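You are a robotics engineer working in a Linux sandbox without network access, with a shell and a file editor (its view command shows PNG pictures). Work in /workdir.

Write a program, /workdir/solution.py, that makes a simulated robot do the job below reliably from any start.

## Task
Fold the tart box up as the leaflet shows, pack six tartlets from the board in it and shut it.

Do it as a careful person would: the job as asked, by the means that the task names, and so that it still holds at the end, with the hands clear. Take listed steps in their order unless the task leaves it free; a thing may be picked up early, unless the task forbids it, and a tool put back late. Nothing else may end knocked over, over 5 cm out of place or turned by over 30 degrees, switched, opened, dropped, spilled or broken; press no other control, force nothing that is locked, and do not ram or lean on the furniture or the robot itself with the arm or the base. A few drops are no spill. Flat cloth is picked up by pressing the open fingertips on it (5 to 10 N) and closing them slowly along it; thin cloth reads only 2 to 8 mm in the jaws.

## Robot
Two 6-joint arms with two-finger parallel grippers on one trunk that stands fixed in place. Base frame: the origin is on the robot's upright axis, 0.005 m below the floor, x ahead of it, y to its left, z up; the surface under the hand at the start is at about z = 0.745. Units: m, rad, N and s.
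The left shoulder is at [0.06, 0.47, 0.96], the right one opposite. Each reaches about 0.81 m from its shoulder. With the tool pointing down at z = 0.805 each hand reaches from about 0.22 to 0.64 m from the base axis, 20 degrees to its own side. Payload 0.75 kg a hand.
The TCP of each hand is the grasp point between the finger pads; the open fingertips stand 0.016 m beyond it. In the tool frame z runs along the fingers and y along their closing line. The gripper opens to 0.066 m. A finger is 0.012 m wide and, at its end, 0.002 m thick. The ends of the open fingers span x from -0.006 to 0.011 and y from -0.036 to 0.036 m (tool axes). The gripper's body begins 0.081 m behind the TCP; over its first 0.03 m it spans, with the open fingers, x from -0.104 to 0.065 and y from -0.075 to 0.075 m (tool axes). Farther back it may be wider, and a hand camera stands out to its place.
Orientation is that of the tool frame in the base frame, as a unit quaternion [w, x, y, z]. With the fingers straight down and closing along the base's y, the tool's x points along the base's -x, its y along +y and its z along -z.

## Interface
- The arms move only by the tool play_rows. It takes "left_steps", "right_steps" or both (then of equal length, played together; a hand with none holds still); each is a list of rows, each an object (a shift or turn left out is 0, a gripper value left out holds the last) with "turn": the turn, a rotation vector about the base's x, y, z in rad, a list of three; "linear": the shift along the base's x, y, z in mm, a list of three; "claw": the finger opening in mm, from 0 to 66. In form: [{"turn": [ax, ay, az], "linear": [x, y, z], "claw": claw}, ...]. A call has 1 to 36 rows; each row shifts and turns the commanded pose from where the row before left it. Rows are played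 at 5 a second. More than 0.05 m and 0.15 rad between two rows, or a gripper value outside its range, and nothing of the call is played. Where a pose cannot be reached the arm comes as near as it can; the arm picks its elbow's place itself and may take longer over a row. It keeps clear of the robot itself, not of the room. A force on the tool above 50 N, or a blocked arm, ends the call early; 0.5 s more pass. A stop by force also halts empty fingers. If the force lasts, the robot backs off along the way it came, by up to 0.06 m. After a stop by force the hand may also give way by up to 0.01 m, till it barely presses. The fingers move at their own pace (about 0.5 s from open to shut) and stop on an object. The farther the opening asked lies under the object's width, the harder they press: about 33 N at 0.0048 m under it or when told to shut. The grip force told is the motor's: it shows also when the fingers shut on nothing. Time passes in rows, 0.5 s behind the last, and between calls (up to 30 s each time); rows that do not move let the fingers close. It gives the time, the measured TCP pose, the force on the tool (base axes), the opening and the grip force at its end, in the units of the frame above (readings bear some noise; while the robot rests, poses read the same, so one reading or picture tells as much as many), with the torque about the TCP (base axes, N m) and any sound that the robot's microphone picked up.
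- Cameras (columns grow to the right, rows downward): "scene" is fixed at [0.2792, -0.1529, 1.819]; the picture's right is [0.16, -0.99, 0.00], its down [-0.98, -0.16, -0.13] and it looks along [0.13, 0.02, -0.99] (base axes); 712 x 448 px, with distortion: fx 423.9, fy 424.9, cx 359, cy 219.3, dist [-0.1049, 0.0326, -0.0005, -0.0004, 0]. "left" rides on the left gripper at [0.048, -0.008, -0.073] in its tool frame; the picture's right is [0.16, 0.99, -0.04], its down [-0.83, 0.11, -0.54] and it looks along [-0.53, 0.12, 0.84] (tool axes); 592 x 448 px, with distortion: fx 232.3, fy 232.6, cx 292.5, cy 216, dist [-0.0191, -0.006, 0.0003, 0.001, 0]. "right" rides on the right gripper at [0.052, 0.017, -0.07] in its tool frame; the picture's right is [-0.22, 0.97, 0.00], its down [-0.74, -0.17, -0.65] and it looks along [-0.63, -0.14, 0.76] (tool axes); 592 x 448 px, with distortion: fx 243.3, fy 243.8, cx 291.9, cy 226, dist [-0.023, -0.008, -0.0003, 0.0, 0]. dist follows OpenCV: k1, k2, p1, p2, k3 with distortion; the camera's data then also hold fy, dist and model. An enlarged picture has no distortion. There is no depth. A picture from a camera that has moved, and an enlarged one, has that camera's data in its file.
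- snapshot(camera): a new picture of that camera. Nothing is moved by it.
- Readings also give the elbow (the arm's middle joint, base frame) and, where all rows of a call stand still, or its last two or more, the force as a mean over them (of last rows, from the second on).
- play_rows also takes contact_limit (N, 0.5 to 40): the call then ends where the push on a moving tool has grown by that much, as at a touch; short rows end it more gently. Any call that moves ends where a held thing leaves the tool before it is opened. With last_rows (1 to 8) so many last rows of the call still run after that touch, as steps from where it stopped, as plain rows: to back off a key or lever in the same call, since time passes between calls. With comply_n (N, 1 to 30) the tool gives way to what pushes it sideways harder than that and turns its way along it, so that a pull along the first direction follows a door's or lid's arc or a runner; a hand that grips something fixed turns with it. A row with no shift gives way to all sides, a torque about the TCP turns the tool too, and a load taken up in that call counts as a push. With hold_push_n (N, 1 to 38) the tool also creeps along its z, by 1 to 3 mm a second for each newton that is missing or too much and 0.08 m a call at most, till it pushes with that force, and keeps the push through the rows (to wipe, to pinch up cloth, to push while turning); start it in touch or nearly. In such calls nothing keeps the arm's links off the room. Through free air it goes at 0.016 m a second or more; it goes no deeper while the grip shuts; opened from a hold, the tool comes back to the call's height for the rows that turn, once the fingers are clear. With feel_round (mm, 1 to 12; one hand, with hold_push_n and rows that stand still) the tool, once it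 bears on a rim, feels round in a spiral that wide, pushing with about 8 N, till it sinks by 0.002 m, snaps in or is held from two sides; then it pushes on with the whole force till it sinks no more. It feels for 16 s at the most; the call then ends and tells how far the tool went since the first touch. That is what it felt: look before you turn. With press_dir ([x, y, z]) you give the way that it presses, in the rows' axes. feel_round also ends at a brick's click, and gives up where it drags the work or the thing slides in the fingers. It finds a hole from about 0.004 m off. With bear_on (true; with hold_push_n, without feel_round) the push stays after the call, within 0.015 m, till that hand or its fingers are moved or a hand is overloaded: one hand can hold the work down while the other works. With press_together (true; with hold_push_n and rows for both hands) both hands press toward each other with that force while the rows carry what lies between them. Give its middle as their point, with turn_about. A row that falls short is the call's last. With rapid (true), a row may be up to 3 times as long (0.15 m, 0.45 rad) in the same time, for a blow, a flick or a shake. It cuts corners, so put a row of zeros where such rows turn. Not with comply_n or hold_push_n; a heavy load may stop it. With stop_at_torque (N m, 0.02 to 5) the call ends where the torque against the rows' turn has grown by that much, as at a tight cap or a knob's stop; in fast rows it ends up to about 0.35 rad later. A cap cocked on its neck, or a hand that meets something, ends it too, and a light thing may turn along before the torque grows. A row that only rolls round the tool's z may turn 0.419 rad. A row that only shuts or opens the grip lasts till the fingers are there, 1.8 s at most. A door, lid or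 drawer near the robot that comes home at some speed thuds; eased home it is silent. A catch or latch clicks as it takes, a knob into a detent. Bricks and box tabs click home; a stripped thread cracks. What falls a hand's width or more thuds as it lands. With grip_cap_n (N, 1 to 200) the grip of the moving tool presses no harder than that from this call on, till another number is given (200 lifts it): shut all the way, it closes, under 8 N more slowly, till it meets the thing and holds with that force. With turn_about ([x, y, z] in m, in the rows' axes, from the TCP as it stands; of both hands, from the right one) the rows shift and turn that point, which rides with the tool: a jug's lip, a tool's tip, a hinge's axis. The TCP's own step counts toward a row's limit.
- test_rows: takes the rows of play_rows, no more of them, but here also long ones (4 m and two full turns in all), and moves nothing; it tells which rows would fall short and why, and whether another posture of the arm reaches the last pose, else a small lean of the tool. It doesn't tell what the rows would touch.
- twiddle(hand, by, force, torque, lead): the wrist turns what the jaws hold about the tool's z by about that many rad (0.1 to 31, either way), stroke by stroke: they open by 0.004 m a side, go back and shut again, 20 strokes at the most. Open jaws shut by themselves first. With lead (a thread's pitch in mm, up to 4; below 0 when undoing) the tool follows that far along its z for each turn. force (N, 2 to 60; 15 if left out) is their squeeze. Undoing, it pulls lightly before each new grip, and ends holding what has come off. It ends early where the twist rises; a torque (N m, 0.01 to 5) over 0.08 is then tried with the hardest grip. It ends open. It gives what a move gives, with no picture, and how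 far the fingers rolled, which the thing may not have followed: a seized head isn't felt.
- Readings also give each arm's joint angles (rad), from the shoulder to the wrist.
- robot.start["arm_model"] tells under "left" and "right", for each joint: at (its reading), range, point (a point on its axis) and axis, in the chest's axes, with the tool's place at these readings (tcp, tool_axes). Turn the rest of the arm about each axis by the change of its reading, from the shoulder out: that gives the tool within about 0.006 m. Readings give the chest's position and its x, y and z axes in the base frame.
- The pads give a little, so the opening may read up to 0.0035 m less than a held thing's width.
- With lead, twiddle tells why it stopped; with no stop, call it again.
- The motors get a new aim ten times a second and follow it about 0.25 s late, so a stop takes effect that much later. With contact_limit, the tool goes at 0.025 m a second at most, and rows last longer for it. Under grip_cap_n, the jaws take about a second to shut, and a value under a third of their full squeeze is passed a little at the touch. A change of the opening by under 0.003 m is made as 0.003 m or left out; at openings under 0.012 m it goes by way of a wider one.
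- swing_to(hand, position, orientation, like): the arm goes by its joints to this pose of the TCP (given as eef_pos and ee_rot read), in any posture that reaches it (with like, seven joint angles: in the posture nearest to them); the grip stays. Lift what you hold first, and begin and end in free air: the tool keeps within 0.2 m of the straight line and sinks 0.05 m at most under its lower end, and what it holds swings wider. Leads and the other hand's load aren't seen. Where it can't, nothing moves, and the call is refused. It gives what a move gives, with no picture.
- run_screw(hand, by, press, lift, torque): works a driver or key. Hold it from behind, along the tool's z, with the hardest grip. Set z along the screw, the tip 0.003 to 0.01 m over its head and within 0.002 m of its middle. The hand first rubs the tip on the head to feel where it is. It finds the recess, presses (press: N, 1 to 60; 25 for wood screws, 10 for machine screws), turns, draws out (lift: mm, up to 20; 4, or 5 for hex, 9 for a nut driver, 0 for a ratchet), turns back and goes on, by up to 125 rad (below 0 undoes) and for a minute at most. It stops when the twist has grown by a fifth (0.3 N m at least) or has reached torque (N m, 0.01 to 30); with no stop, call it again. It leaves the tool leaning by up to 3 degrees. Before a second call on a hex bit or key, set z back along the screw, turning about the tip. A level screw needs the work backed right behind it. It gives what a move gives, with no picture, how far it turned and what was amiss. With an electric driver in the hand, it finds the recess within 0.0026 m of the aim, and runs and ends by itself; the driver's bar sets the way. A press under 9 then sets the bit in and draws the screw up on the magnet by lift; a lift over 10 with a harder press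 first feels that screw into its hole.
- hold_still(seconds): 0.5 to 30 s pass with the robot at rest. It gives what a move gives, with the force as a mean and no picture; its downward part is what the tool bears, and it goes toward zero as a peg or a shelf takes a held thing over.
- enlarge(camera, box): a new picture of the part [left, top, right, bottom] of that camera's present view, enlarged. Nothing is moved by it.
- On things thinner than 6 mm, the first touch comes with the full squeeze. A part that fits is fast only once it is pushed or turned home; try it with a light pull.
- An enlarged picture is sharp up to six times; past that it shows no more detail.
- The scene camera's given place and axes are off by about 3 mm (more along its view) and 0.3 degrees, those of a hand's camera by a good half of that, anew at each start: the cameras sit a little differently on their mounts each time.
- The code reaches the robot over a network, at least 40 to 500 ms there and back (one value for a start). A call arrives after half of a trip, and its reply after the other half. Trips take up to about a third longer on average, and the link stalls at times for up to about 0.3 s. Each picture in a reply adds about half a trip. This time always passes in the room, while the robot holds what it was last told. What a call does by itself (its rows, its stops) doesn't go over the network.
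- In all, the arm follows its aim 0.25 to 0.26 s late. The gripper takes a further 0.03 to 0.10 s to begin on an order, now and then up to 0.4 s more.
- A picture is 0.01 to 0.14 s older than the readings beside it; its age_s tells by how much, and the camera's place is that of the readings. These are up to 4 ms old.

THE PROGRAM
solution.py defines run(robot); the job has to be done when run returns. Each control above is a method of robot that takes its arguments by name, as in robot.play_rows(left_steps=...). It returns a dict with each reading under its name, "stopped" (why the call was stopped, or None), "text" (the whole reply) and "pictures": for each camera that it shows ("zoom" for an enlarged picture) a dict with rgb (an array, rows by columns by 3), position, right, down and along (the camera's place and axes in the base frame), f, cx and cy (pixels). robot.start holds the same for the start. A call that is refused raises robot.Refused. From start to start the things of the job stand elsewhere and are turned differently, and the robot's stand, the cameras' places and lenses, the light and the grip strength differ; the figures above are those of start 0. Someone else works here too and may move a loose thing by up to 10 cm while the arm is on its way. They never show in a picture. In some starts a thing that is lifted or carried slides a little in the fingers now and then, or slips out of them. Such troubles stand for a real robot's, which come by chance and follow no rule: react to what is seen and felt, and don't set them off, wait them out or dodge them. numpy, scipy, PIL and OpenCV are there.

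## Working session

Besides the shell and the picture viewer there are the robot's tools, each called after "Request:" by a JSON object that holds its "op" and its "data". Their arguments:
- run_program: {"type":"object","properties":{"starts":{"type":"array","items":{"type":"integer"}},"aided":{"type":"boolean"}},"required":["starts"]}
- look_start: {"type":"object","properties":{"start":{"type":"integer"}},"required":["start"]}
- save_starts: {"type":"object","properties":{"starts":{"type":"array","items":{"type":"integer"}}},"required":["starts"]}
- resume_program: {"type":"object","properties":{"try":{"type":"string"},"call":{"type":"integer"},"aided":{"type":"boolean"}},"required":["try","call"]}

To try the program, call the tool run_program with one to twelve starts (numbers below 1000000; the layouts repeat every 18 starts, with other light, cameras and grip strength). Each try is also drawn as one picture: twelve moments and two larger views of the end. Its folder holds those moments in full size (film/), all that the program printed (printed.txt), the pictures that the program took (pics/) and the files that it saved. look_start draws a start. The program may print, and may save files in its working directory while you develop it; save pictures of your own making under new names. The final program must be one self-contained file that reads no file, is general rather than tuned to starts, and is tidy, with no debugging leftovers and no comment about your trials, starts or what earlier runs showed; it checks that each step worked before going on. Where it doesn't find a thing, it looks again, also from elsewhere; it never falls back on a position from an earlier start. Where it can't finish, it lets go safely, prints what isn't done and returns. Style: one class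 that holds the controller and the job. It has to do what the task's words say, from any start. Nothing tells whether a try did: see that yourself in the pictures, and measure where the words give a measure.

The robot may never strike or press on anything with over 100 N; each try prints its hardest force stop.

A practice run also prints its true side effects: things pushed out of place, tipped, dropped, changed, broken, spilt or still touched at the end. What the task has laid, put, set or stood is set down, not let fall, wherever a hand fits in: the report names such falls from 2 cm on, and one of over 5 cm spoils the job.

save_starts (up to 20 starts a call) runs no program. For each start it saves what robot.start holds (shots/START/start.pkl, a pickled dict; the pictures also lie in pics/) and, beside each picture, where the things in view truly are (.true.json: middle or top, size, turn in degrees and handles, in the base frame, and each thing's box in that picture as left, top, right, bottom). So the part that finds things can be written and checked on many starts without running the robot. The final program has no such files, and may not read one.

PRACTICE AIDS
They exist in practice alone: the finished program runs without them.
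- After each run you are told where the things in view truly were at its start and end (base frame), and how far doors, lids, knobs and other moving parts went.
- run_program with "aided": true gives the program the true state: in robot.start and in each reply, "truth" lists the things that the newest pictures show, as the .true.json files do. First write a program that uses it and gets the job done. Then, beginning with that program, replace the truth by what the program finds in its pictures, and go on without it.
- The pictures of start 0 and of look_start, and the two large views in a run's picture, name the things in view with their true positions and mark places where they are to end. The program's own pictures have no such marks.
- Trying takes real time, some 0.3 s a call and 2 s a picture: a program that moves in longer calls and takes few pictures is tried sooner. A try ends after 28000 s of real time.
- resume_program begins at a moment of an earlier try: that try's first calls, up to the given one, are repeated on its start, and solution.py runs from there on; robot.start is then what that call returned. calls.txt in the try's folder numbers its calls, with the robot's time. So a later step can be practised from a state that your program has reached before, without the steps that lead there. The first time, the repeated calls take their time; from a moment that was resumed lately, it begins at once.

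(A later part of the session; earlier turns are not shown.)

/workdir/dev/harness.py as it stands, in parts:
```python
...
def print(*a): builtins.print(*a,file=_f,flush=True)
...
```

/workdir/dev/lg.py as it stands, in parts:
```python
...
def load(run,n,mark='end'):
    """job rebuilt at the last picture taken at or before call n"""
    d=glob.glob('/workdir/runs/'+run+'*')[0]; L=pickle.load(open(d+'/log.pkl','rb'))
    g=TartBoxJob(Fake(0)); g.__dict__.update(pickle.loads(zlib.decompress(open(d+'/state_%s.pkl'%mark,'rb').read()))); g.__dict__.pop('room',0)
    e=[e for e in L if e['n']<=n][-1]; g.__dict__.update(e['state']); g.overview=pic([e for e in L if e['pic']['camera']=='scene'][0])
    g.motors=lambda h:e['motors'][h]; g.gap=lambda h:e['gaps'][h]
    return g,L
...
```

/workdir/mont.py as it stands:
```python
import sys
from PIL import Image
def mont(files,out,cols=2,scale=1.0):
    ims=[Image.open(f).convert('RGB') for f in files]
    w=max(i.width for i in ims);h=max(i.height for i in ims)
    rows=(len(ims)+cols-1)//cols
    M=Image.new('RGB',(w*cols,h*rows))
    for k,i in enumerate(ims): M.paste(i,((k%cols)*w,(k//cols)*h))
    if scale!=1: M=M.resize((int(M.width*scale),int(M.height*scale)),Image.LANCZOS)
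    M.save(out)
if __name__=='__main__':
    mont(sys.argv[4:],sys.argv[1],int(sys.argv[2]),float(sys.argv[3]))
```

View /tmp/c.png

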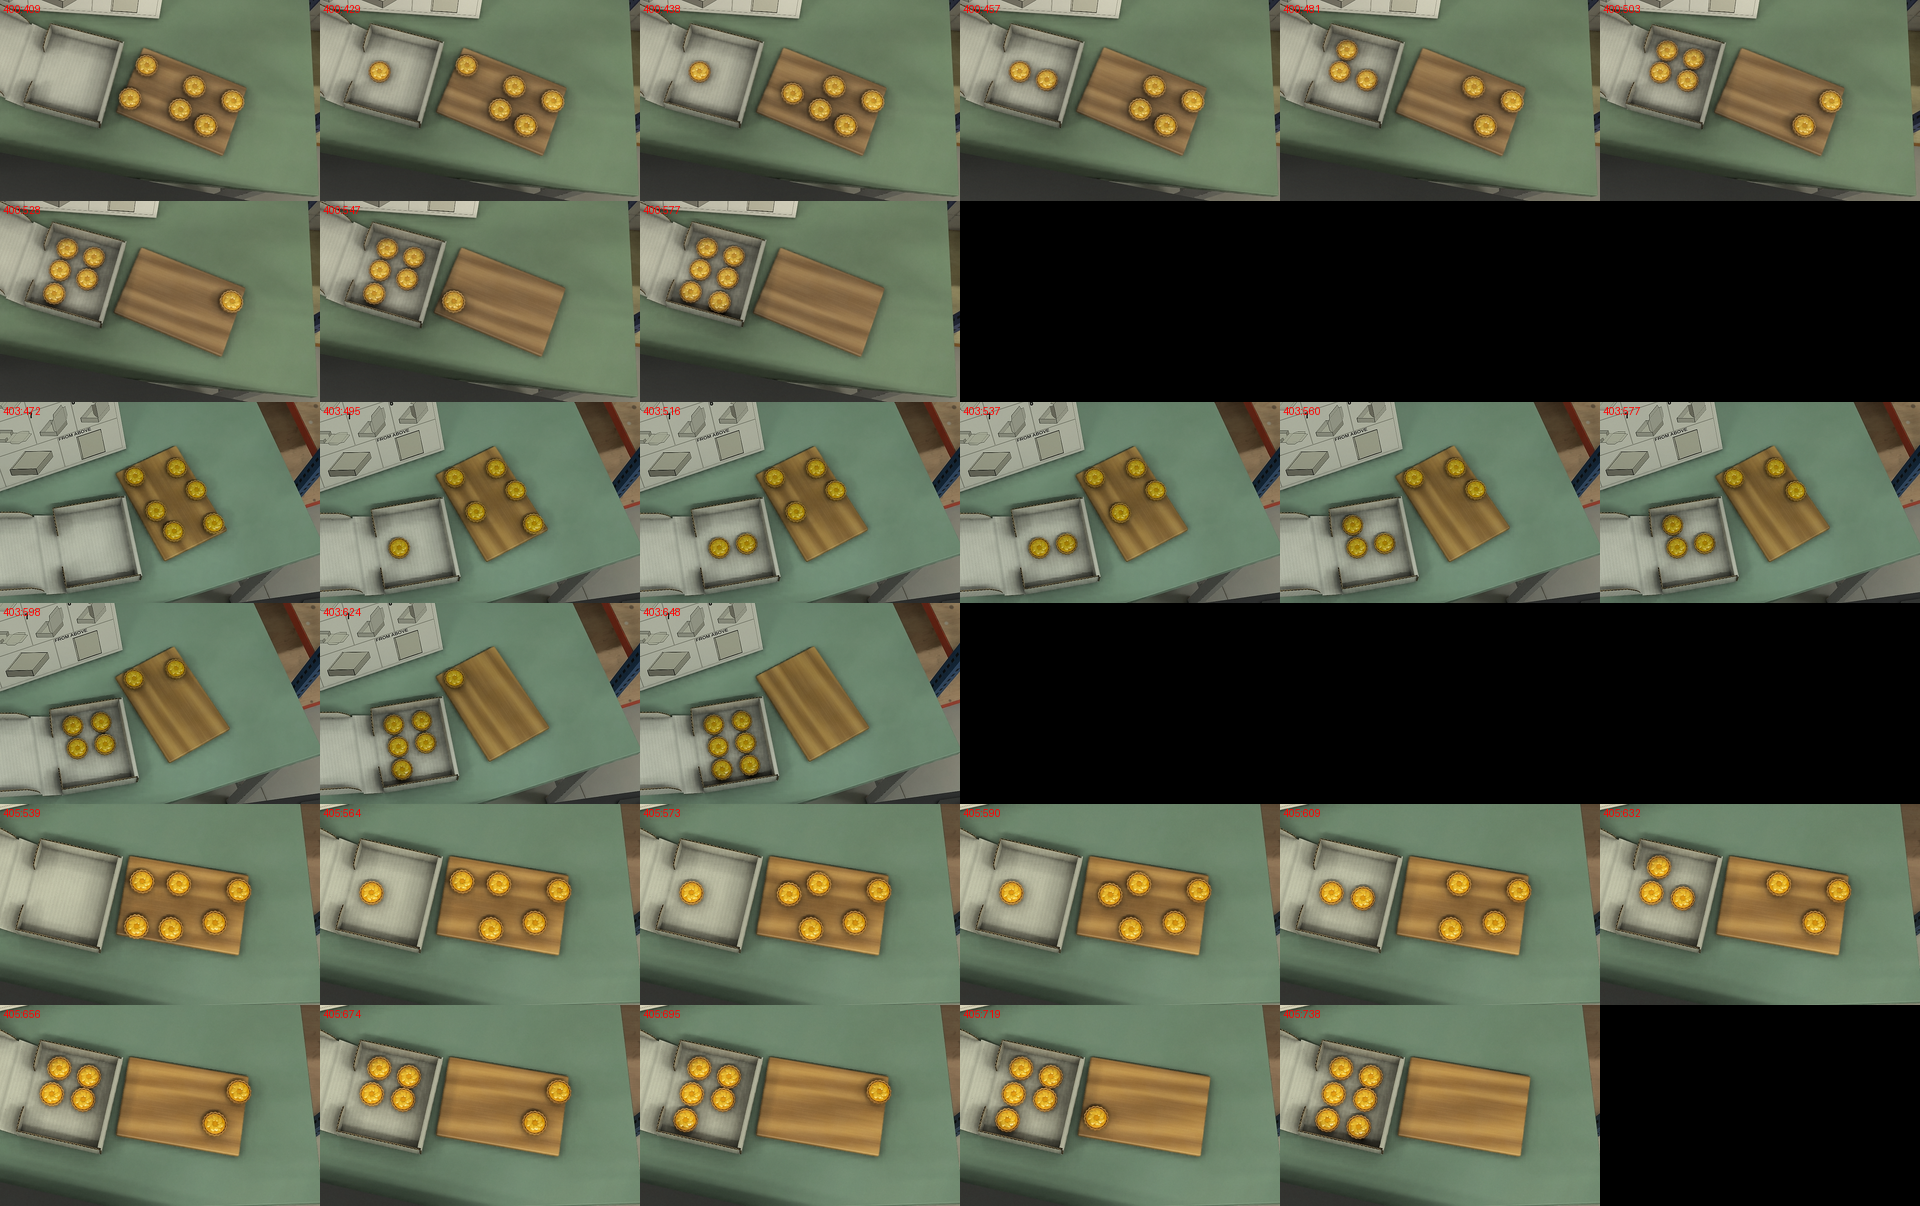

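View /tmp/d.png

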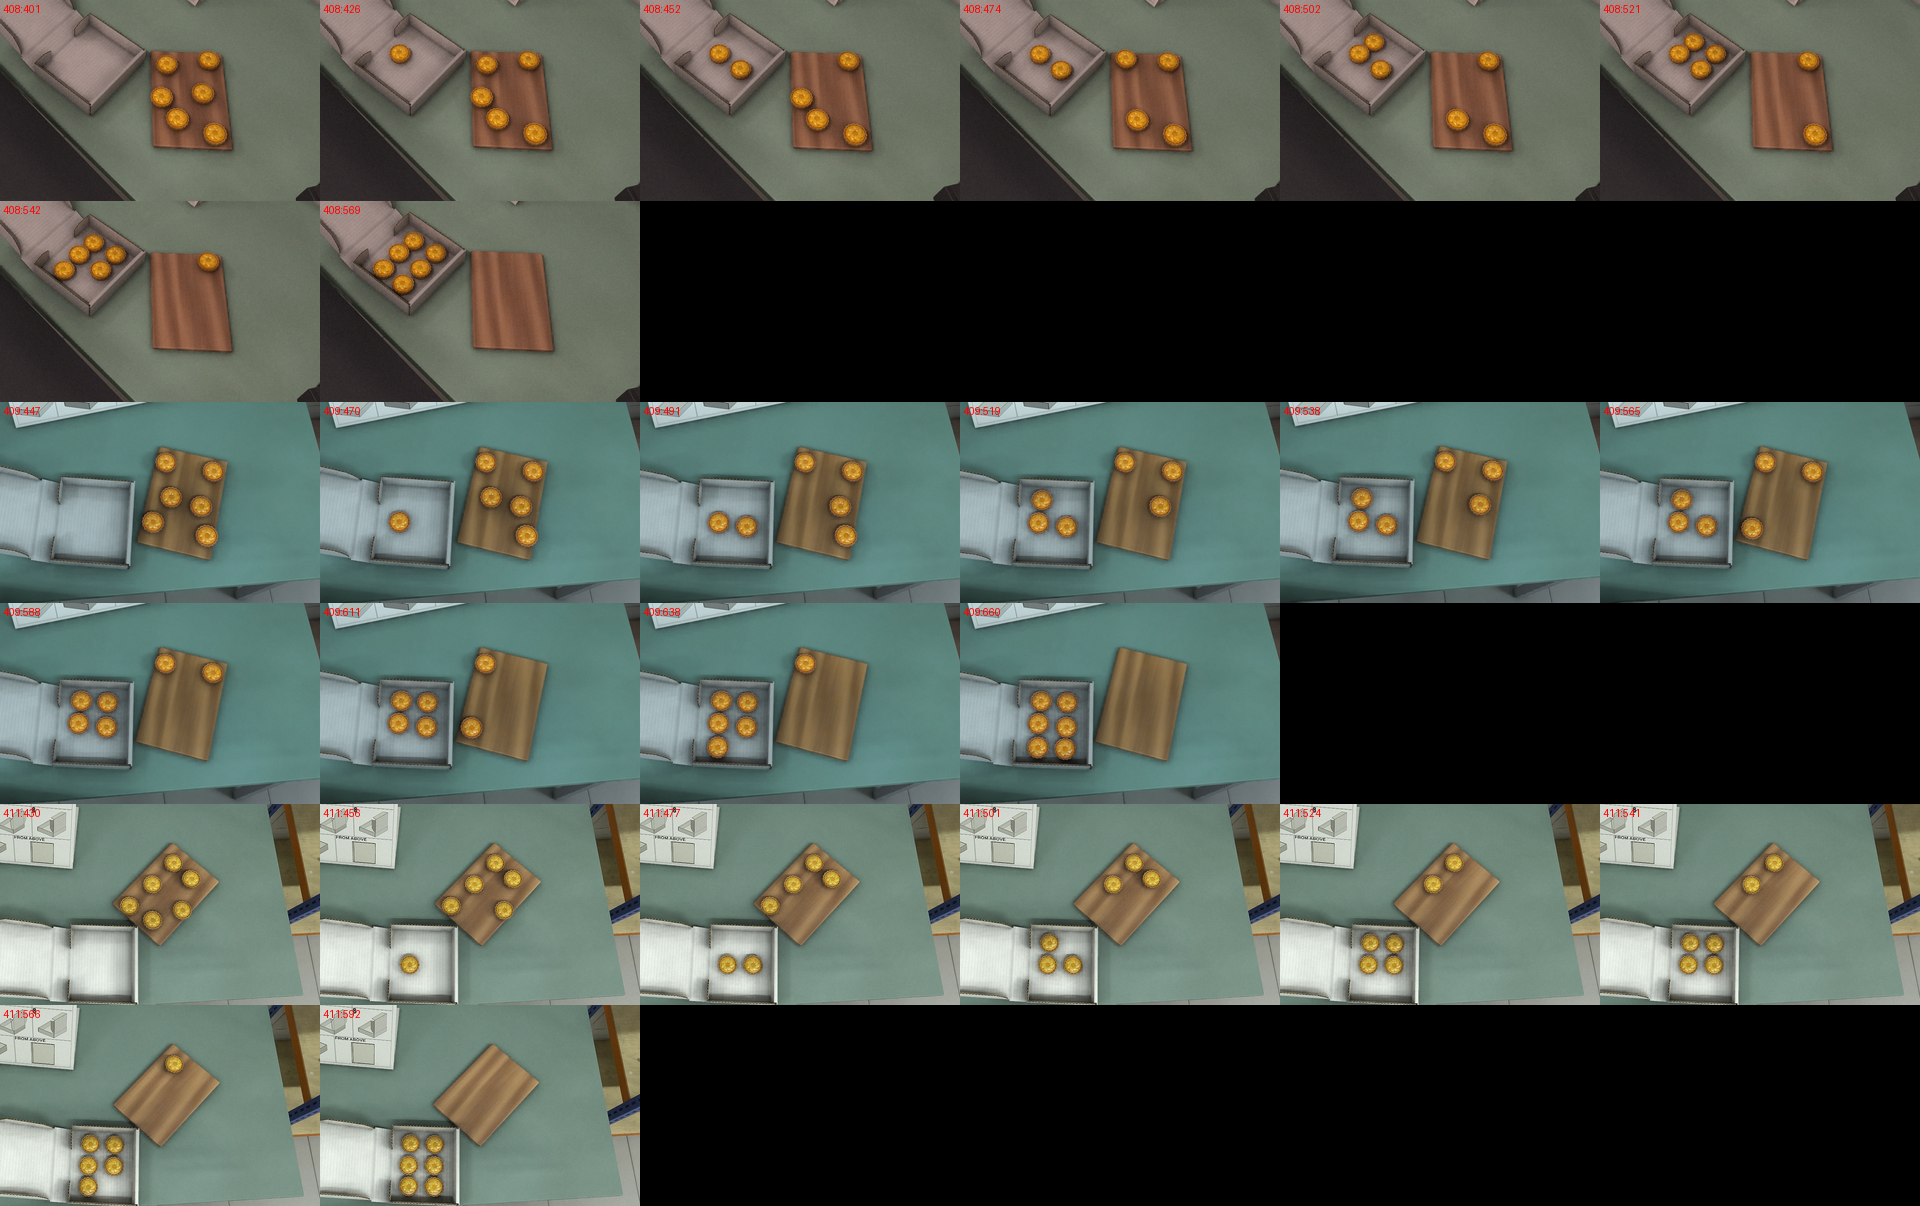

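```bash
cd /workdir && R=runs/159_start; python3 mont.py /tmp/e.png 3 0.8 ${R}403/pics/531_right.png ${R}403/pics/571_right.png ${R}405/pics/584_left.png ${R}405/pics/668_left.png ${R}411/pics/535_right.png ${R}400/pics/567_left.png ${R}409/pics/504_left.png ${R}409/pics/508_left.png ${R}409/pics/523_right.png; sed -n 500,516p ${R}409/calls.txt; python3 -m py_compile solution.py && echo compiles; grep -nE "open\(|truth|DEV|pickle|imwrite|\.save\(" solution.py
```

```text
500 1193.3 s play_rows
501 1194.4 s play_rows
502 1194.6 s snapshot
503 1200.1 s play_rows
504 1201.0 s play_rows
505 1201.9 s play_rows
506 1202.1 s snapshot
507 1203.6 s play_rows
508 1204.9 s play_rows
509 1206.9 s play_rows
510 1209.6 s play_rows
511 1214.1 s play_rows
512 1214.4 s enlarge
513 1214.8 s snapshot
514 1215.1 s enlarge
515 1221.8 s play_rows
516 1222.7 s play_rows
compiles
```

View /tmp/e.png

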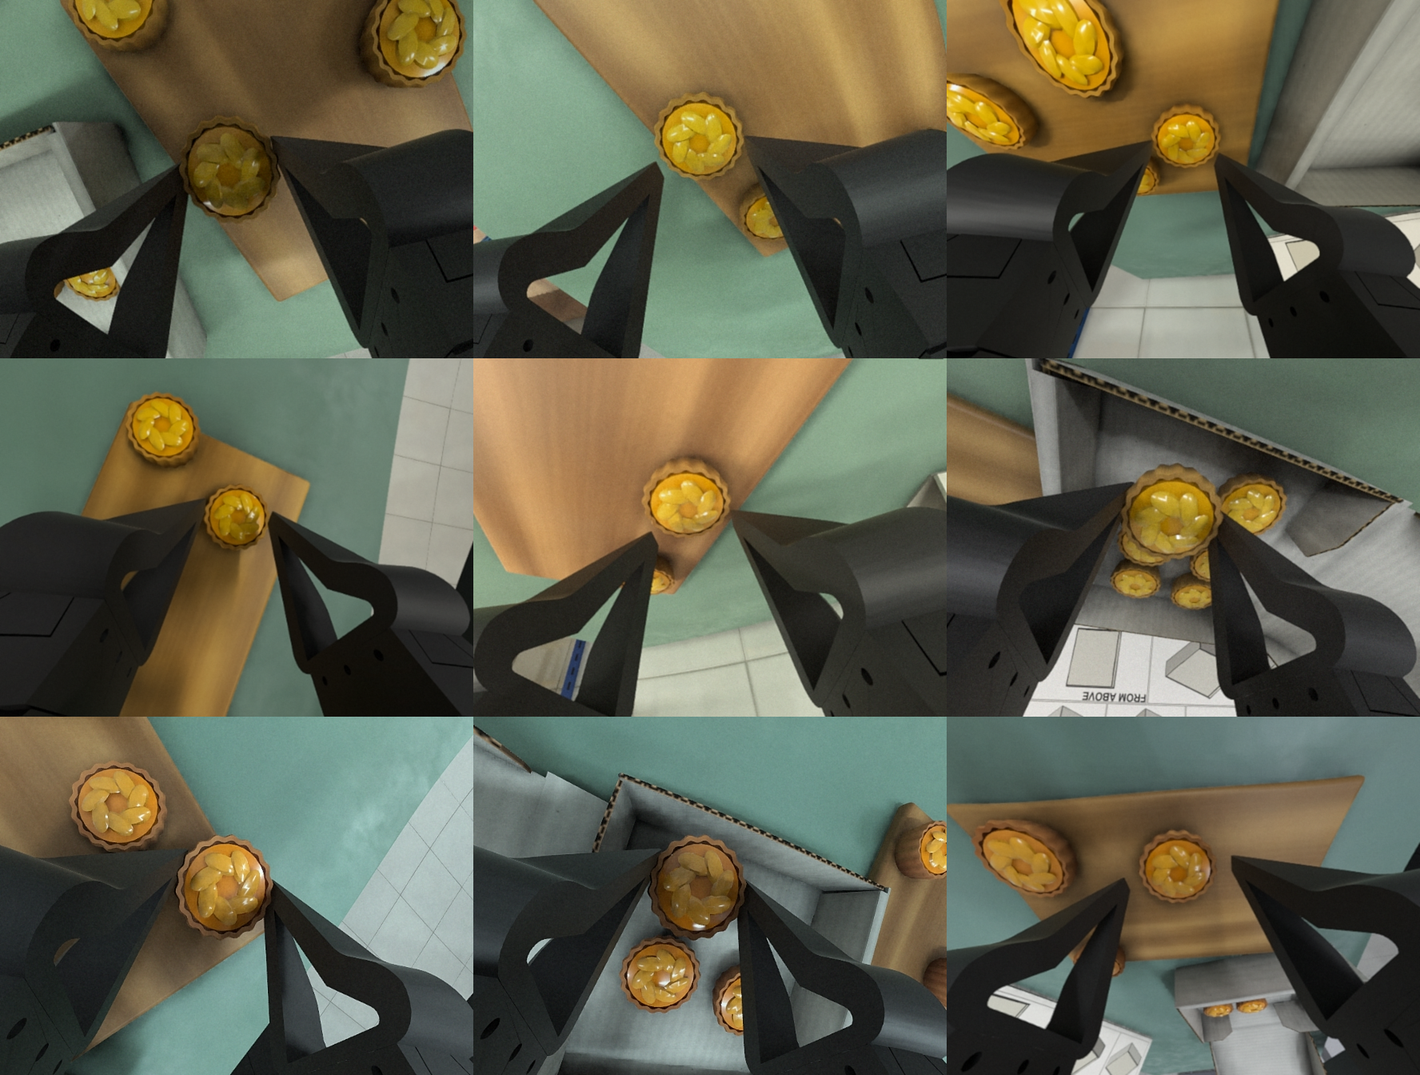

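```bash
cd /workdir && R=runs/159_start; python3 mont.py /tmp/f.png 3 0.8 ${R}403/pics/521_right.png ${R}403/pics/531_right.png ${R}403/pics/548_right.png ${R}409/pics/527_right.png ${R}409/pics/532_right.png ${R}409/pics/553_right.png; sed -n 515,550p ${R}403/calls.txt; echo; sed -n 518,535p ${R}409/calls.txt; for n in 521 531 541 548; do python3 -c "
import json;d=json.load(open('${R}403/pics/${n}_right.json'));print($n,d.get('position'),d.get('along'))"; done; for n in 523 527 532 544 553; do python3 -c "
import json;d=json.load(open('${R}409/pics/${n}_right.json'));print($n,d.get('position'),d.get('along'))"; done; sed -n 505,600p solution.py; grep -n "TARTLET_GRIP =\|FILLING_FIT =\|CARRY_HEIGHT =\|TARTLET_GRIP,\|FILLING_FIT," solution.py | head; sed -n 190,198p solution.py; sed -n 336,355p solution.py
```

```text
515 1169.8 s play_rows
516 1173.7 s play_rows
517 1175.6 s play_rows
518 1176.4 s swing_to
519 1177.2 s swing_to
520 1178.2 s play_rows
521 1178.3 s snapshot
522 1180.1 s play_rows
523 1182.5 s play_rows
524 1185.5 s play_rows
525 1185.6 s enlarge
526 1185.8 s snapshot
527 1186.0 s enlarge
528 1190.1 s play_rows
529 1190.2 s snapshot
530 1191.9 s play_rows
531 1192.0 s snapshot
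532 1193.5 s play_rows
533 1196.7 s play_rows
534 1197.5 s swing_to
535 1198.3 s swing_to
536 1199.1 s play_rows
537 1200.7 s play_rows
538 1200.8 s snapshot
539 1207.2 s play_rows
540 1207.3 s snapshot
541 1208.8 s play_rows
542 1209.9 s play_rows
543 1211.7 s play_rows
544 1214.3 s play_rows
545 1218.7 s play_rows
546 1218.8 s enlarge
547 1219.0 s snapshot
548 1219.2 s enlarge
549 1224.3 s play_rows
550 1225.1 s play_rows

518 1224.6 s play_rows
519 1224.8 s snapshot
520 1226.7 s play_rows
521 1227.0 s snapshot
522 1228.7 s play_rows
523 1229.6 s play_rows
524 1233.7 s play_rows
525 1235.5 s play_rows
526 1236.4 s play_rows
527 1236.6 s snapshot
528 1243.1 s play_rows
529 1243.3 s snapshot
530 1245.0 s play_rows
531 1246.3 s play_rows
532 1248.2 s play_rows
533 1251.0 s play_rows
534 1255.9 s play_rows
535 1256.2 s enlarge
521 [0.4483, -0.1913, 0.8767] [-0.2508, 0.1785, -0.9515]
531 [0.4469, -0.1914, 0.8815] [-0.2546, 0.1785, -0.9505]
541 [0.43, -0.2047, 0.8725] [-0.1517, 0.2812, -0.9476]
548 [0.4306, -0.2027, 0.8785] [-0.1504, 0.2829, -0.9473]
523 [0.4381, -0.1899, 0.8538] [0.0681, 0.5291, -0.8459]
527 [0.4387, -0.1896, 0.8577] [0.0629, 0.5293, -0.8461]
532 [0.439, -0.1886, 0.8851] [0.0749, 0.5358, -0.841]
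544 [0.438, -0.1907, 0.8526] [0.0718, 0.5353, -0.8416]
553 [0.4374, -0.1897, 0.8564] [0.0692, 0.5352, -0.8419]
            friction = np.linalg.solve(np.c_[levers, spins], lead * JOINT_STIFFNESS)[:3] @ push / force
            lead = lead + levers @ push * np.clip((HARDEST_PUSH - friction) / force, 0.5, 1) * self.vigour[hand] / JOINT_STIFFNESS
        return forward(hand, np.clip(q - gravity_sag(hand, q) + lead, JOINT_LOW + 0.01, JOINT_HIGH - 0.03))[:2]

    def play(self, commands, options):
        """Play as many of the commands (for each hand: place, axes, opening) as one call takes. Returns the rest, and why it stopped."""
        rows, done = {hand + "_steps": [] for hand in commands[0]}, []
        for number, command in enumerate(commands):
            steps = {hand: (tcp - self.commanded[hand][0], rotvec(axes @ self.commanded[hand][1].T)) for hand, (tcp, axes, _) in command.items()}
            count = int(max(max(np.linalg.norm(shift) / 49, np.linalg.norm(spin) / 0.148) for shift, spin in steps.values())) + 1
            if len(done) + count > 36:
                break
            for hand, (tcp, axes, claw) in command.items():
                row = {"linear": list(steps[hand][0] / count), "turn": list(steps[hand][1] / count)}
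                rows[hand + "_steps"] += [row if claw in (None, self.claw[hand]) else dict(row, claw=claw)] + [row] * (count - 1)
                self.commanded[hand], self.claw[hand] = (tcp, axes), claw
            done += [number] * count
        reply = self.call("play_rows", **rows, **options)
        if reply["stopped"] or "out of reach" in reply["text"]:
            self.wake(*commands[0])
        if not reply["stopped"]:
            return commands[done[-1] + 1:], None
        row = re.search(r"stopped in row (\d+)", reply["text"])
        return commands[done[:int(row[1]) if row else None][-1]:], reply["stopped"]

    def path(self, hand, way):
        """Joint angles, opening and push, row by row. A waypoint with no speed is reached by the joints' own way."""
        (tcp, axes), push = self.wanted[hand], self.push[hand]
        q = self.joints(hand, tcp, axes, -JOINT_GIVE)
        steps = [(self.motors(hand) if q is None else q, self.claw[hand], push)]
        for point in way:
            begin, q0 = tcp + axes @ point["tip"], steps[-1][0]
            shift, spin = point["tcp"] + point["axes"] @ point["tip"] - begin, rotvec(point["axes"] @ axes.T)
            q1 = self.joints(hand, point["tcp"], point["axes"], -JOINT_GIVE)
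            if q1 is None:
                raise Trouble(f"the {hand} arm can't reach there")
            if point["speed"]:
                count = int(max(np.linalg.norm(shift) / point["speed"], np.linalg.norm(spin) / 0.1)) + 1
            else:
                count = int(max(np.linalg.norm(shift) / 40, np.linalg.norm(spin) / 0.13, abs(q1 - q0).max() / 0.18)) + 1
            eased = point is way[-1] and np.linalg.norm(shift) > 8 * count
            for part in np.r_[1:count, [count - 0.4, count - 0.1] if eased else [], count] / count:
                now = turn(spin * part) @ axes
                q = self.joints(hand, begin + shift * part - now @ point["tip"], now, -JOINT_GIVE) if point["speed"] else q0 + (q1 - q0) * part
                if q is None or abs(q - steps[-1][0]).max() > 1:
                    raise Trouble(f"the {hand} arm can't follow that way")
                steps.append((q, point["claw"], push + (point["push"] - push) * part))
            tcp, axes, push = point["tcp"], point["axes"], point["push"]
        return steps

    def move(self, left=(), right=(), carrying=False, **options):
        """Take one hand or both through waypoints."""
        ways = {hand: list(way) for hand, way in zip(HANDS, (left, right)) if len(way)}
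        paths = {hand: self.path(hand, way) for hand, way in ways.items()}
        tracks = {hand: [] for hand in ways}
        for hand, path in paths.items():
            if path[-1][1] != path[-2][1]:
                path.append(path[-1])
            # The fingers answer a row sooner than the arm does, so they are told a row later.
            for (q_before, claw, _), (q, _, push) in zip(path, path[1:]):
                self.heading[hand] = np.clip(self.heading[hand] + (q - q_before) / 0.002, -1, 1)
                tracks[hand].append((*self.command(hand, q, push), claw))
            last = ways[hand][-1]
            self.wanted[hand], self.push[hand] = (last["tcp"], last["axes"]), last["push"]
        commands = [{hand: track[min(k, len(track) - 1)] for hand, track in tracks.items()} for k in range(max(map(len, tracks.values()), default=0))]
        stops = 0
        while commands:
            commands, why = self.play(commands, options)
            stops += bool(why)
            # Card that parts from a finger while it is being folded stops a call too; the fold then goes on.
            if why and (carrying or stops > 4 or "left the tool" not in why):
                for hand in ways:
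                    self.wanted[hand], self.push[hand] = self.pose(hand), np.zeros(3)
                    self.vigour[hand] *= 0.85 if "force" in why else 1
                raise Trouble(why)
        for hand in ways:
            felt = np.linalg.norm(self.reading[hand + "_contact_force"])
            self.vigour[hand] = max(self.vigour[hand] * min((HARDEST_PUSH - 5) / (felt + 0.1), 1), 0.7)

    def settle(self, hand, way, within=1.5, **options):
        """Move through free air, then nudge the joints that friction has left off their aim."""
        for _ in range(4):
            self.move(**{hand: way}, **options)
            off = self.joints(hand, *self.wanted[hand], -JOINT_GIVE) - self.motors(hand)
            heading, usual = self.heading[hand], np.outer((1, -1), JOINT_STICTION)
            learnt = np.array([heading == 1, heading == -1]) * off * np.where(off * heading > 0, 0.7, 0.4)
            self.lead[hand] = np.clip(self.lead[hand] + learnt, usual - 0.012, usual + 0.012)
            if np.linalg.norm(self.pose(hand)[0] - self.wanted[hand][0]) < within:
                return
            self.heading[hand], way = np.where(abs(off) > 0.001, np.sign(off), 0), way[-1:]

    def here(self, hand):
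        tcp, axes = self.wanted[hand]
        return waypoint(tcp + axes @ vec(3, 0, 16), axes, self.gap(hand) if self.claw[hand] is None else self.claw[hand])

    def aloft(self, hand, point):
336:FILLING_FIT = 0.63      # a round shape that fits worse is no tartlet
337:TARTLET_GRIP = 44.0     # the opening at which the fingers hold a tartlet without denting it
338:CARRY_HEIGHT = 64.0     # of a tartlet's foot, which just clears the walls
1561:                self.move(**{hand: [shifted(self.here(hand), Z * max(45 - self.tip_height(hand), 0), claw=TARTLET_GRIP, speed=5)]})

def greenness(colours):
    return np.log((colours[..., 1] + 8) / (colours[..., 0] + 8))


def yellowness(colours):
    return (colours[..., :2].min(-1) - colours[..., 2]) / (colours[..., :2].max(-1) + 20)


FILLING_FIT = 0.63      # a round shape that fits worse is no tartlet
TARTLET_GRIP = 44.0     # the opening at which the fingers hold a tartlet without denting it
CARRY_HEIGHT = 64.0     # of a tartlet's foot, which just clears the walls
SEATS = np.array([(x, y, CARD) for x in (0, 56, -56) for y in (34, -30)])
PLINTH_EDGE, PLINTH_TOP = 181.0, 875.0
BEYOND_REACH = 1000.0
HARDEST_PUSH = 41.0     # N, as the motors feel it
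HAND_HULL = np.array([(x, y, z) for x, half, z in ((3, 36, 16), (-18, 22, -38), (24, 22, -38), (-25, 70, -75), (25, 70, -75), (-25, 70, -115),
                                                   (25, 70, -115), (-115, 25, -100), (-115, 25, -145), (50, 25, -70), (-30, 35, -200), (30, 35, -200))
                      for y in (-half, half)], float)
HAND_BALLS = np.array([(3, 0, 0, 20), (0, -25, -45, 35), (0, 25, -45, 35), (0, -55, -95, 32), (0, 0, -95, 35), (0, 55, -95, 32),
                       (-85, 0, -122, 36), (-78, 0, -95, 29), (57, 0, -78, 25), (0, 0, -150, 48), (0, 0, -200, 48)], float)
PARKING_SWIVELS = {"left": (47, -85), "right": (-25, -55, 85)}
WORK_AREA = np.array([(230, -380), (680, 560)], float)
LANE = (300.0, 410.0)
ARM_ERRORS = vec(*[2.5] * 6, 8, 8, 8, 1.5, 1.5, 1.5, 0.2, 0.2, 0.2)
CELL = 4.0
GRID = np.dstack(np.meshgrid(np.arange(60, 900, CELL), np.arange(-600, 1000, CELL), indexing="ij"))
```

View /tmp/f.png

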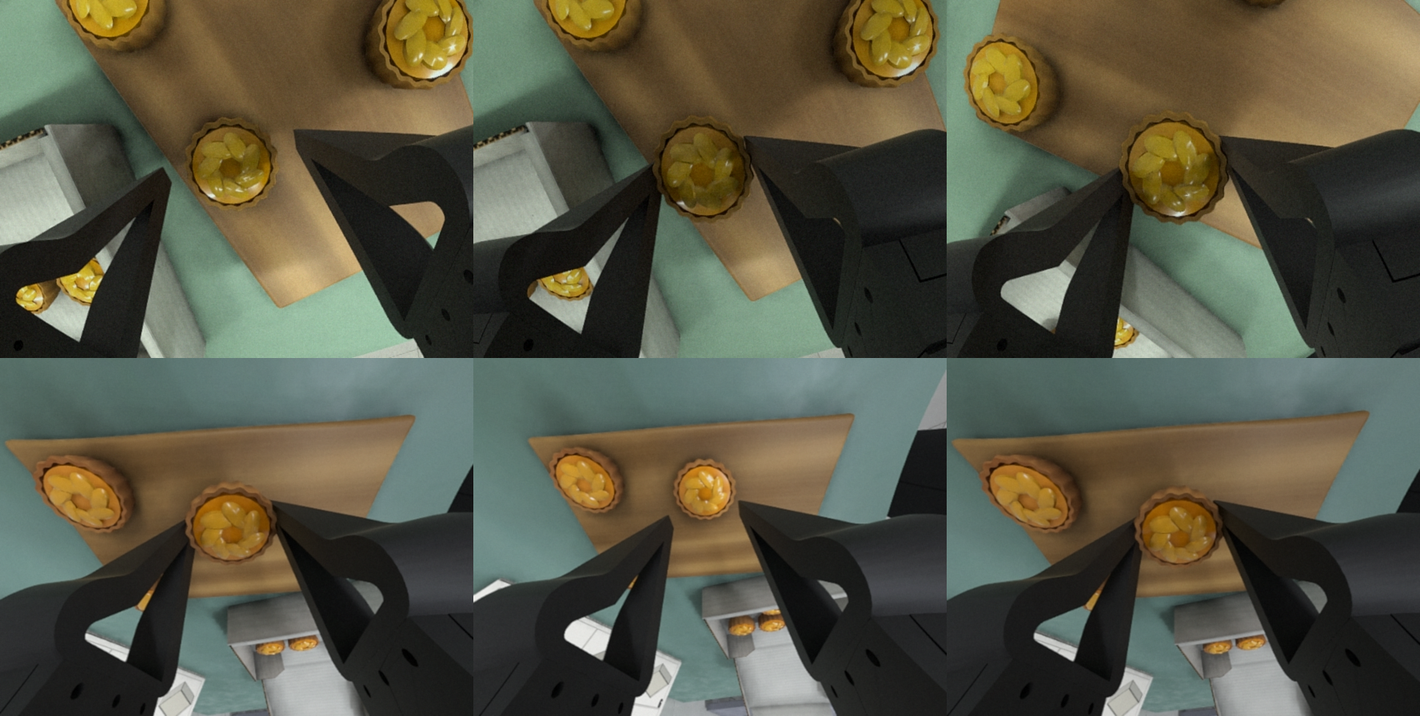

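```bash
cd /workdir && cat mkfinal.sh; echo ---; cat mk.sh; echo ---; ls src; ls *.py | tr '\n' ' '; echo; sed -n 174,190p solution.py; sed -n 395,448p solution.py; sed -n 700,751p solution.py; cat runs/159_start403/pics/531_right.json; ls shots | tr '\n' ' '
```

```text
#!/bin/bash
cd /workdir; cat src/[a-w]_*.py | grep -v '# DEV' > solution.py
printf '\n\ndef run(robot):\n    TartBoxJob(robot).run()\n' >> solution.py
python3 -m py_compile solution.py && python3 -m pyflakes solution.py 2>/dev/null; wc solution.py
---
#!/bin/bash
# usage: mk.sh exp.py [run-number mark]   (dev build; with run+mark embeds the saved state for resume_program)
cd /workdir; cat src/[a-w]_*.py dev/harness.py $1 > solution.py
if [ -n "$2" ]; then python3 - <<P >> solution.py
import zlib,glob,pickle,sys
d=sorted(glob.glob('runs/$2*'))[0]; b=open(d+'/state_$3.pkl','rb').read(); print('STATE=%r'%b); print(d,pickle.loads(zlib.decompress(b))['n'],file=sys.stderr)
P
fi
python3 -m py_compile solution.py
---
a_head.py
b_vis.py
c_ctl.py
d_see.py
e_plan.py
f_flap.py
g_front.py
h_back.py
i_pack.py
j_shut.py
k_run.py
final_v1.py final_v2.py mont.py solution.py 
def project(picture, points):
    """Pixels of points given in the camera's own axes."""
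    depth = np.maximum(points[..., 2], 1)
    x, y = points[..., 0] / depth, points[..., 1] / depth
    k = picture.get("dist", np.zeros(5))
    r2 = np.minimum(x * x + y * y, 4)
    radial = 1 + r2 * (k[0] + r2 * (k[1] + r2 * k[4]))
    x, y = (x * radial + 2 * k[2] * x * y + k[3] * (r2 + 2 * x * x),
            y * radial + 2 * k[3] * x * y + k[2] * (r2 + 2 * y * y))
    return np.stack([picture["cx"] + picture["f"] * x, picture["cy"] + picture.get("fy", picture["f"]) * y], -1)


def sample(image, pixels):
    pixels = pixels.astype(np.float32)
    return cv2.remap(image, pixels[..., 0], pixels[..., 1], cv2.INTER_LINEAR)


    def __init__(self, robot):
        self.robot = robot
        self.reading = robot.start
        self.errors = {hand: np.zeros(15) for hand in HANDS}    # joint zeros, base shift, camera shift and turn
        self.commanded = {hand: self.read_pose(hand) for hand in HANDS}
        self.wanted = {hand: self.pose(hand) for hand in HANDS}
        self.claw = {hand: None for hand in HANDS}
        self.push = {hand: np.zeros(3) for hand in HANDS}
        self.lead = {hand: np.outer((1, -1), JOINT_STICTION) for hand in HANDS}    # of the command, going up and down
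        self.heading = {hand: np.zeros(6) for hand in HANDS}
        self.vigour = dict.fromkeys(HANDS, 1.0)                 # the share of a wanted push that is given
        self.clicks = 0
        self.table = 745.0
        self.overview = self.picture("scene", robot.start)
        self.parking = {hand: self.parking_place(hand) for hand in HANDS}
        self.box = np.zeros(3)                                  # x, y, yaw
        self.angles = dict.fromkeys(CREASES, 0.0)
        self.heights = np.zeros(GRID.shape[:2])                 # of what else stands on the table
        self.support = self.board = np.zeros(GRID.shape[:2], np.uint8)
        self.filled = np.zeros(len(SEATS), bool)

    # ---- Arms

    def call(self, control, **arguments):
        reply = getattr(self.robot, control)(**arguments)
        if "left_eef_pos" in reply:
            self.reading = reply
            self.clicks += "".join(re.findall("heard.*", reply["text"])).count("click")
        return reply

    def read_pose(self, hand):
        w, x, y, z = self.reading[hand + "_ee_rot"]
        return np.array(self.reading[hand + "_eef_pos"]) * 1000, Rotation.from_quat([x, y, z, w]).as_matrix()

    def motors(self, hand):
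        coarse = np.delete(self.reading[hand + "_joint angles"], 2) * JOINT_SIGN[hand]
        fine = inverse(hand, *self.read_pose(hand))
        return fine if fine is not None and abs(fine - coarse).max() < 0.02 else coarse

    def pose(self, hand, motors=None, errors=None):
        """Where the TCP truly is."""
        errors = self.errors[hand] if errors is None else errors
        tcp, axes = forward(hand, (self.motors(hand) if motors is None else motors) + np.radians(errors[:6]))[:2]
        return tcp + errors[6:9], axes

    def lag(self, hand):
        """How far the hand is short of where it is wanted, in the box's axes."""
        return (self.wanted[hand][0] - self.pose(hand)[0]) @ self.box_frame()[1]

    def gap(self, hand):
        return float(np.clip(self.reading[hand + "_finger_gap"] * 1000, 0, 66))

    def tip_height(self, hand, finger=0):
        tcp, axes = self.pose(hand)
    def picture(self, camera, reply=None):
        pictures = (reply or self.call("snapshot", camera=camera))["pictures"]
        picture = dict(pictures.get("zoom") or pictures[camera], camera=camera)
        picture["smooth"] = cv2.GaussianBlur(picture["rgb"].astype(np.float32), (0, 0), 0.7)
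        eye, axes = np.array(picture["position"]) * 1000, np.c_[picture["right"], picture["down"], picture["along"]]
        if camera in HANDS:
            tcp, tool = self.read_pose(camera)
            picture["motors"], eye, axes = self.motors(camera), (eye - tcp) @ tool, tool.T @ axes
        picture["mount"] = eye, axes
        return picture

    def close_up(self, places, margin):
        """An enlarged scene picture of some places and their surroundings."""
        whole = self.overview
        eye, axes = self.camera(whole)
        pixels = project(whole, (places - eye) @ axes)
        margin *= whole["f"] / (eye[2] - self.table)
        box = np.clip([pixels.min(0) - margin, pixels.max(0) + margin], 0, whole["rgb"].shape[1::-1])
        return self.picture("scene", self.call("enlarge", camera="scene", box=box.astype(int).ravel().tolist()))

    def camera(self, picture, errors=None):
        """The true place and axes of the camera that took a picture."""
        eye, axes = picture["mount"]
        if picture["camera"] not in HANDS:
            return eye, axes
        errors = self.errors[picture["camera"]] if errors is None else errors
        tcp, tool = self.pose(picture["camera"], picture["motors"], errors)
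        return tcp + tool @ (eye + errors[9:12]), tool @ turn(np.radians(errors[12:])) @ axes

    def shadow(self, points):
        """The places on the table that these points hide from the scene camera."""
        eye = self.camera(self.overview)[0]
        return eye + (points - eye) * (eye[2] - self.table) / np.maximum(eye[2] - points[:, 2:], 1)

    def box_frame(self, box=None):
        x, y, yaw = self.box if box is None else box
        return vec(x, y, self.table), about(Z, yaw)

    def box_outline(self):
        origin, axes = self.box_frame()
        return origin + place_points(panel_frames(self.angles), RIM_PANEL, RIM_POINT) @ axes.T

    def seen_from_box(self, camera, box=None):
        origin, axes = self.box_frame(box)
        return (camera[0] - origin) @ axes, axes.T @ camera[1]

    def top_view(self, picture, height=0.0, grid=GRID):
        """The picture laid onto a grid of places, at a height over the table."""
        eye, axes = self.camera(picture)
        points = (np.dstack([grid, np.full(grid.shape[:2], self.table + height)]) - eye) @ axes
        return sample(picture["smooth"], project(picture, points)) * (points[..., 2:] > 0.5 * np.linalg.norm(points, axis=2)[..., None])

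{"position": [0.4469, -0.1914, 0.8815], "right": [-0.3001, -0.9489, -0.0978], "down": [-0.9194, 0.2603, 0.2951], "along": [-0.2546, 0.1785, -0.9505], "f": 261.7, "cx": 300.2, "cy": 228.4, "fy": 262.2, "dist": [-0.0261, -0.0115, -0.0006, -0.0017, 0], "model": "radial", "age_s": 0.041}0 1 10 100 101 102 103 104 105 106 107 108 109 11 110 111 112 113 114 115 116 117 118 119 12 120 121 122 123 124 125 126 127 128 129 13 130 131 132 133 134 135 136 137 138 139 14 140 141 142 143 144 145 146 147 148 149 15 150 151 152 153 154 155 156 157 158 159 16 160 161 162 163 164 165 166 167 168 169 17 170 171 172 173 174 175 176 177 178 179 2 3 301 303 308 309 4 5 6 7 8 9 
```

Request:
{"op": "save_starts", "data": {"starts": [400,401,402,403,404,405,406,407,408,409,410,411]}}

```text
shots/400: start.pkl, pics/000_scene.true.json, pics/000_right.true.json, pics/000_left.true.json
shots/401: start.pkl, pics/000_scene.true.json, pics/000_right.true.json, pics/000_left.true.json
shots/402: start.pkl, pics/000_scene.true.json, pics/000_right.true.json, pics/000_left.true.json
shots/403: start.pkl, pics/000_scene.true.json, pics/000_right.true.json, pics/000_left.true.json
shots/404: start.pkl, pics/000_scene.true.json, pics/000_right.true.json, pics/000_left.true.json
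shots/405: start.pkl, pics/000_scene.true.json, pics/000_right.true.json, pics/000_left.true.json
shots/406: start.pkl, pics/000_scene.true.json, pics/000_right.true.json, pics/000_left.true.json
shots/407: start.pkl, pics/000_scene.true.json, pics/000_right.true.json, pics/000_left.true.json
shots/408: start.pkl, pics/000_scene.true.json, pics/000_right.true.json, pics/000_left.true.json
shots/409: start.pkl, pics/000_scene.true.json, pics/000_right.true.json, pics/000_left.true.json
shots/410: start.pkl, pics/000_scene.true.json, pics/000_right.true.json, pics/000_left.true.json
shots/411: start.pkl, pics/000_scene.true.json, pics/000_right.true.json, pics/000_left.true.json
```

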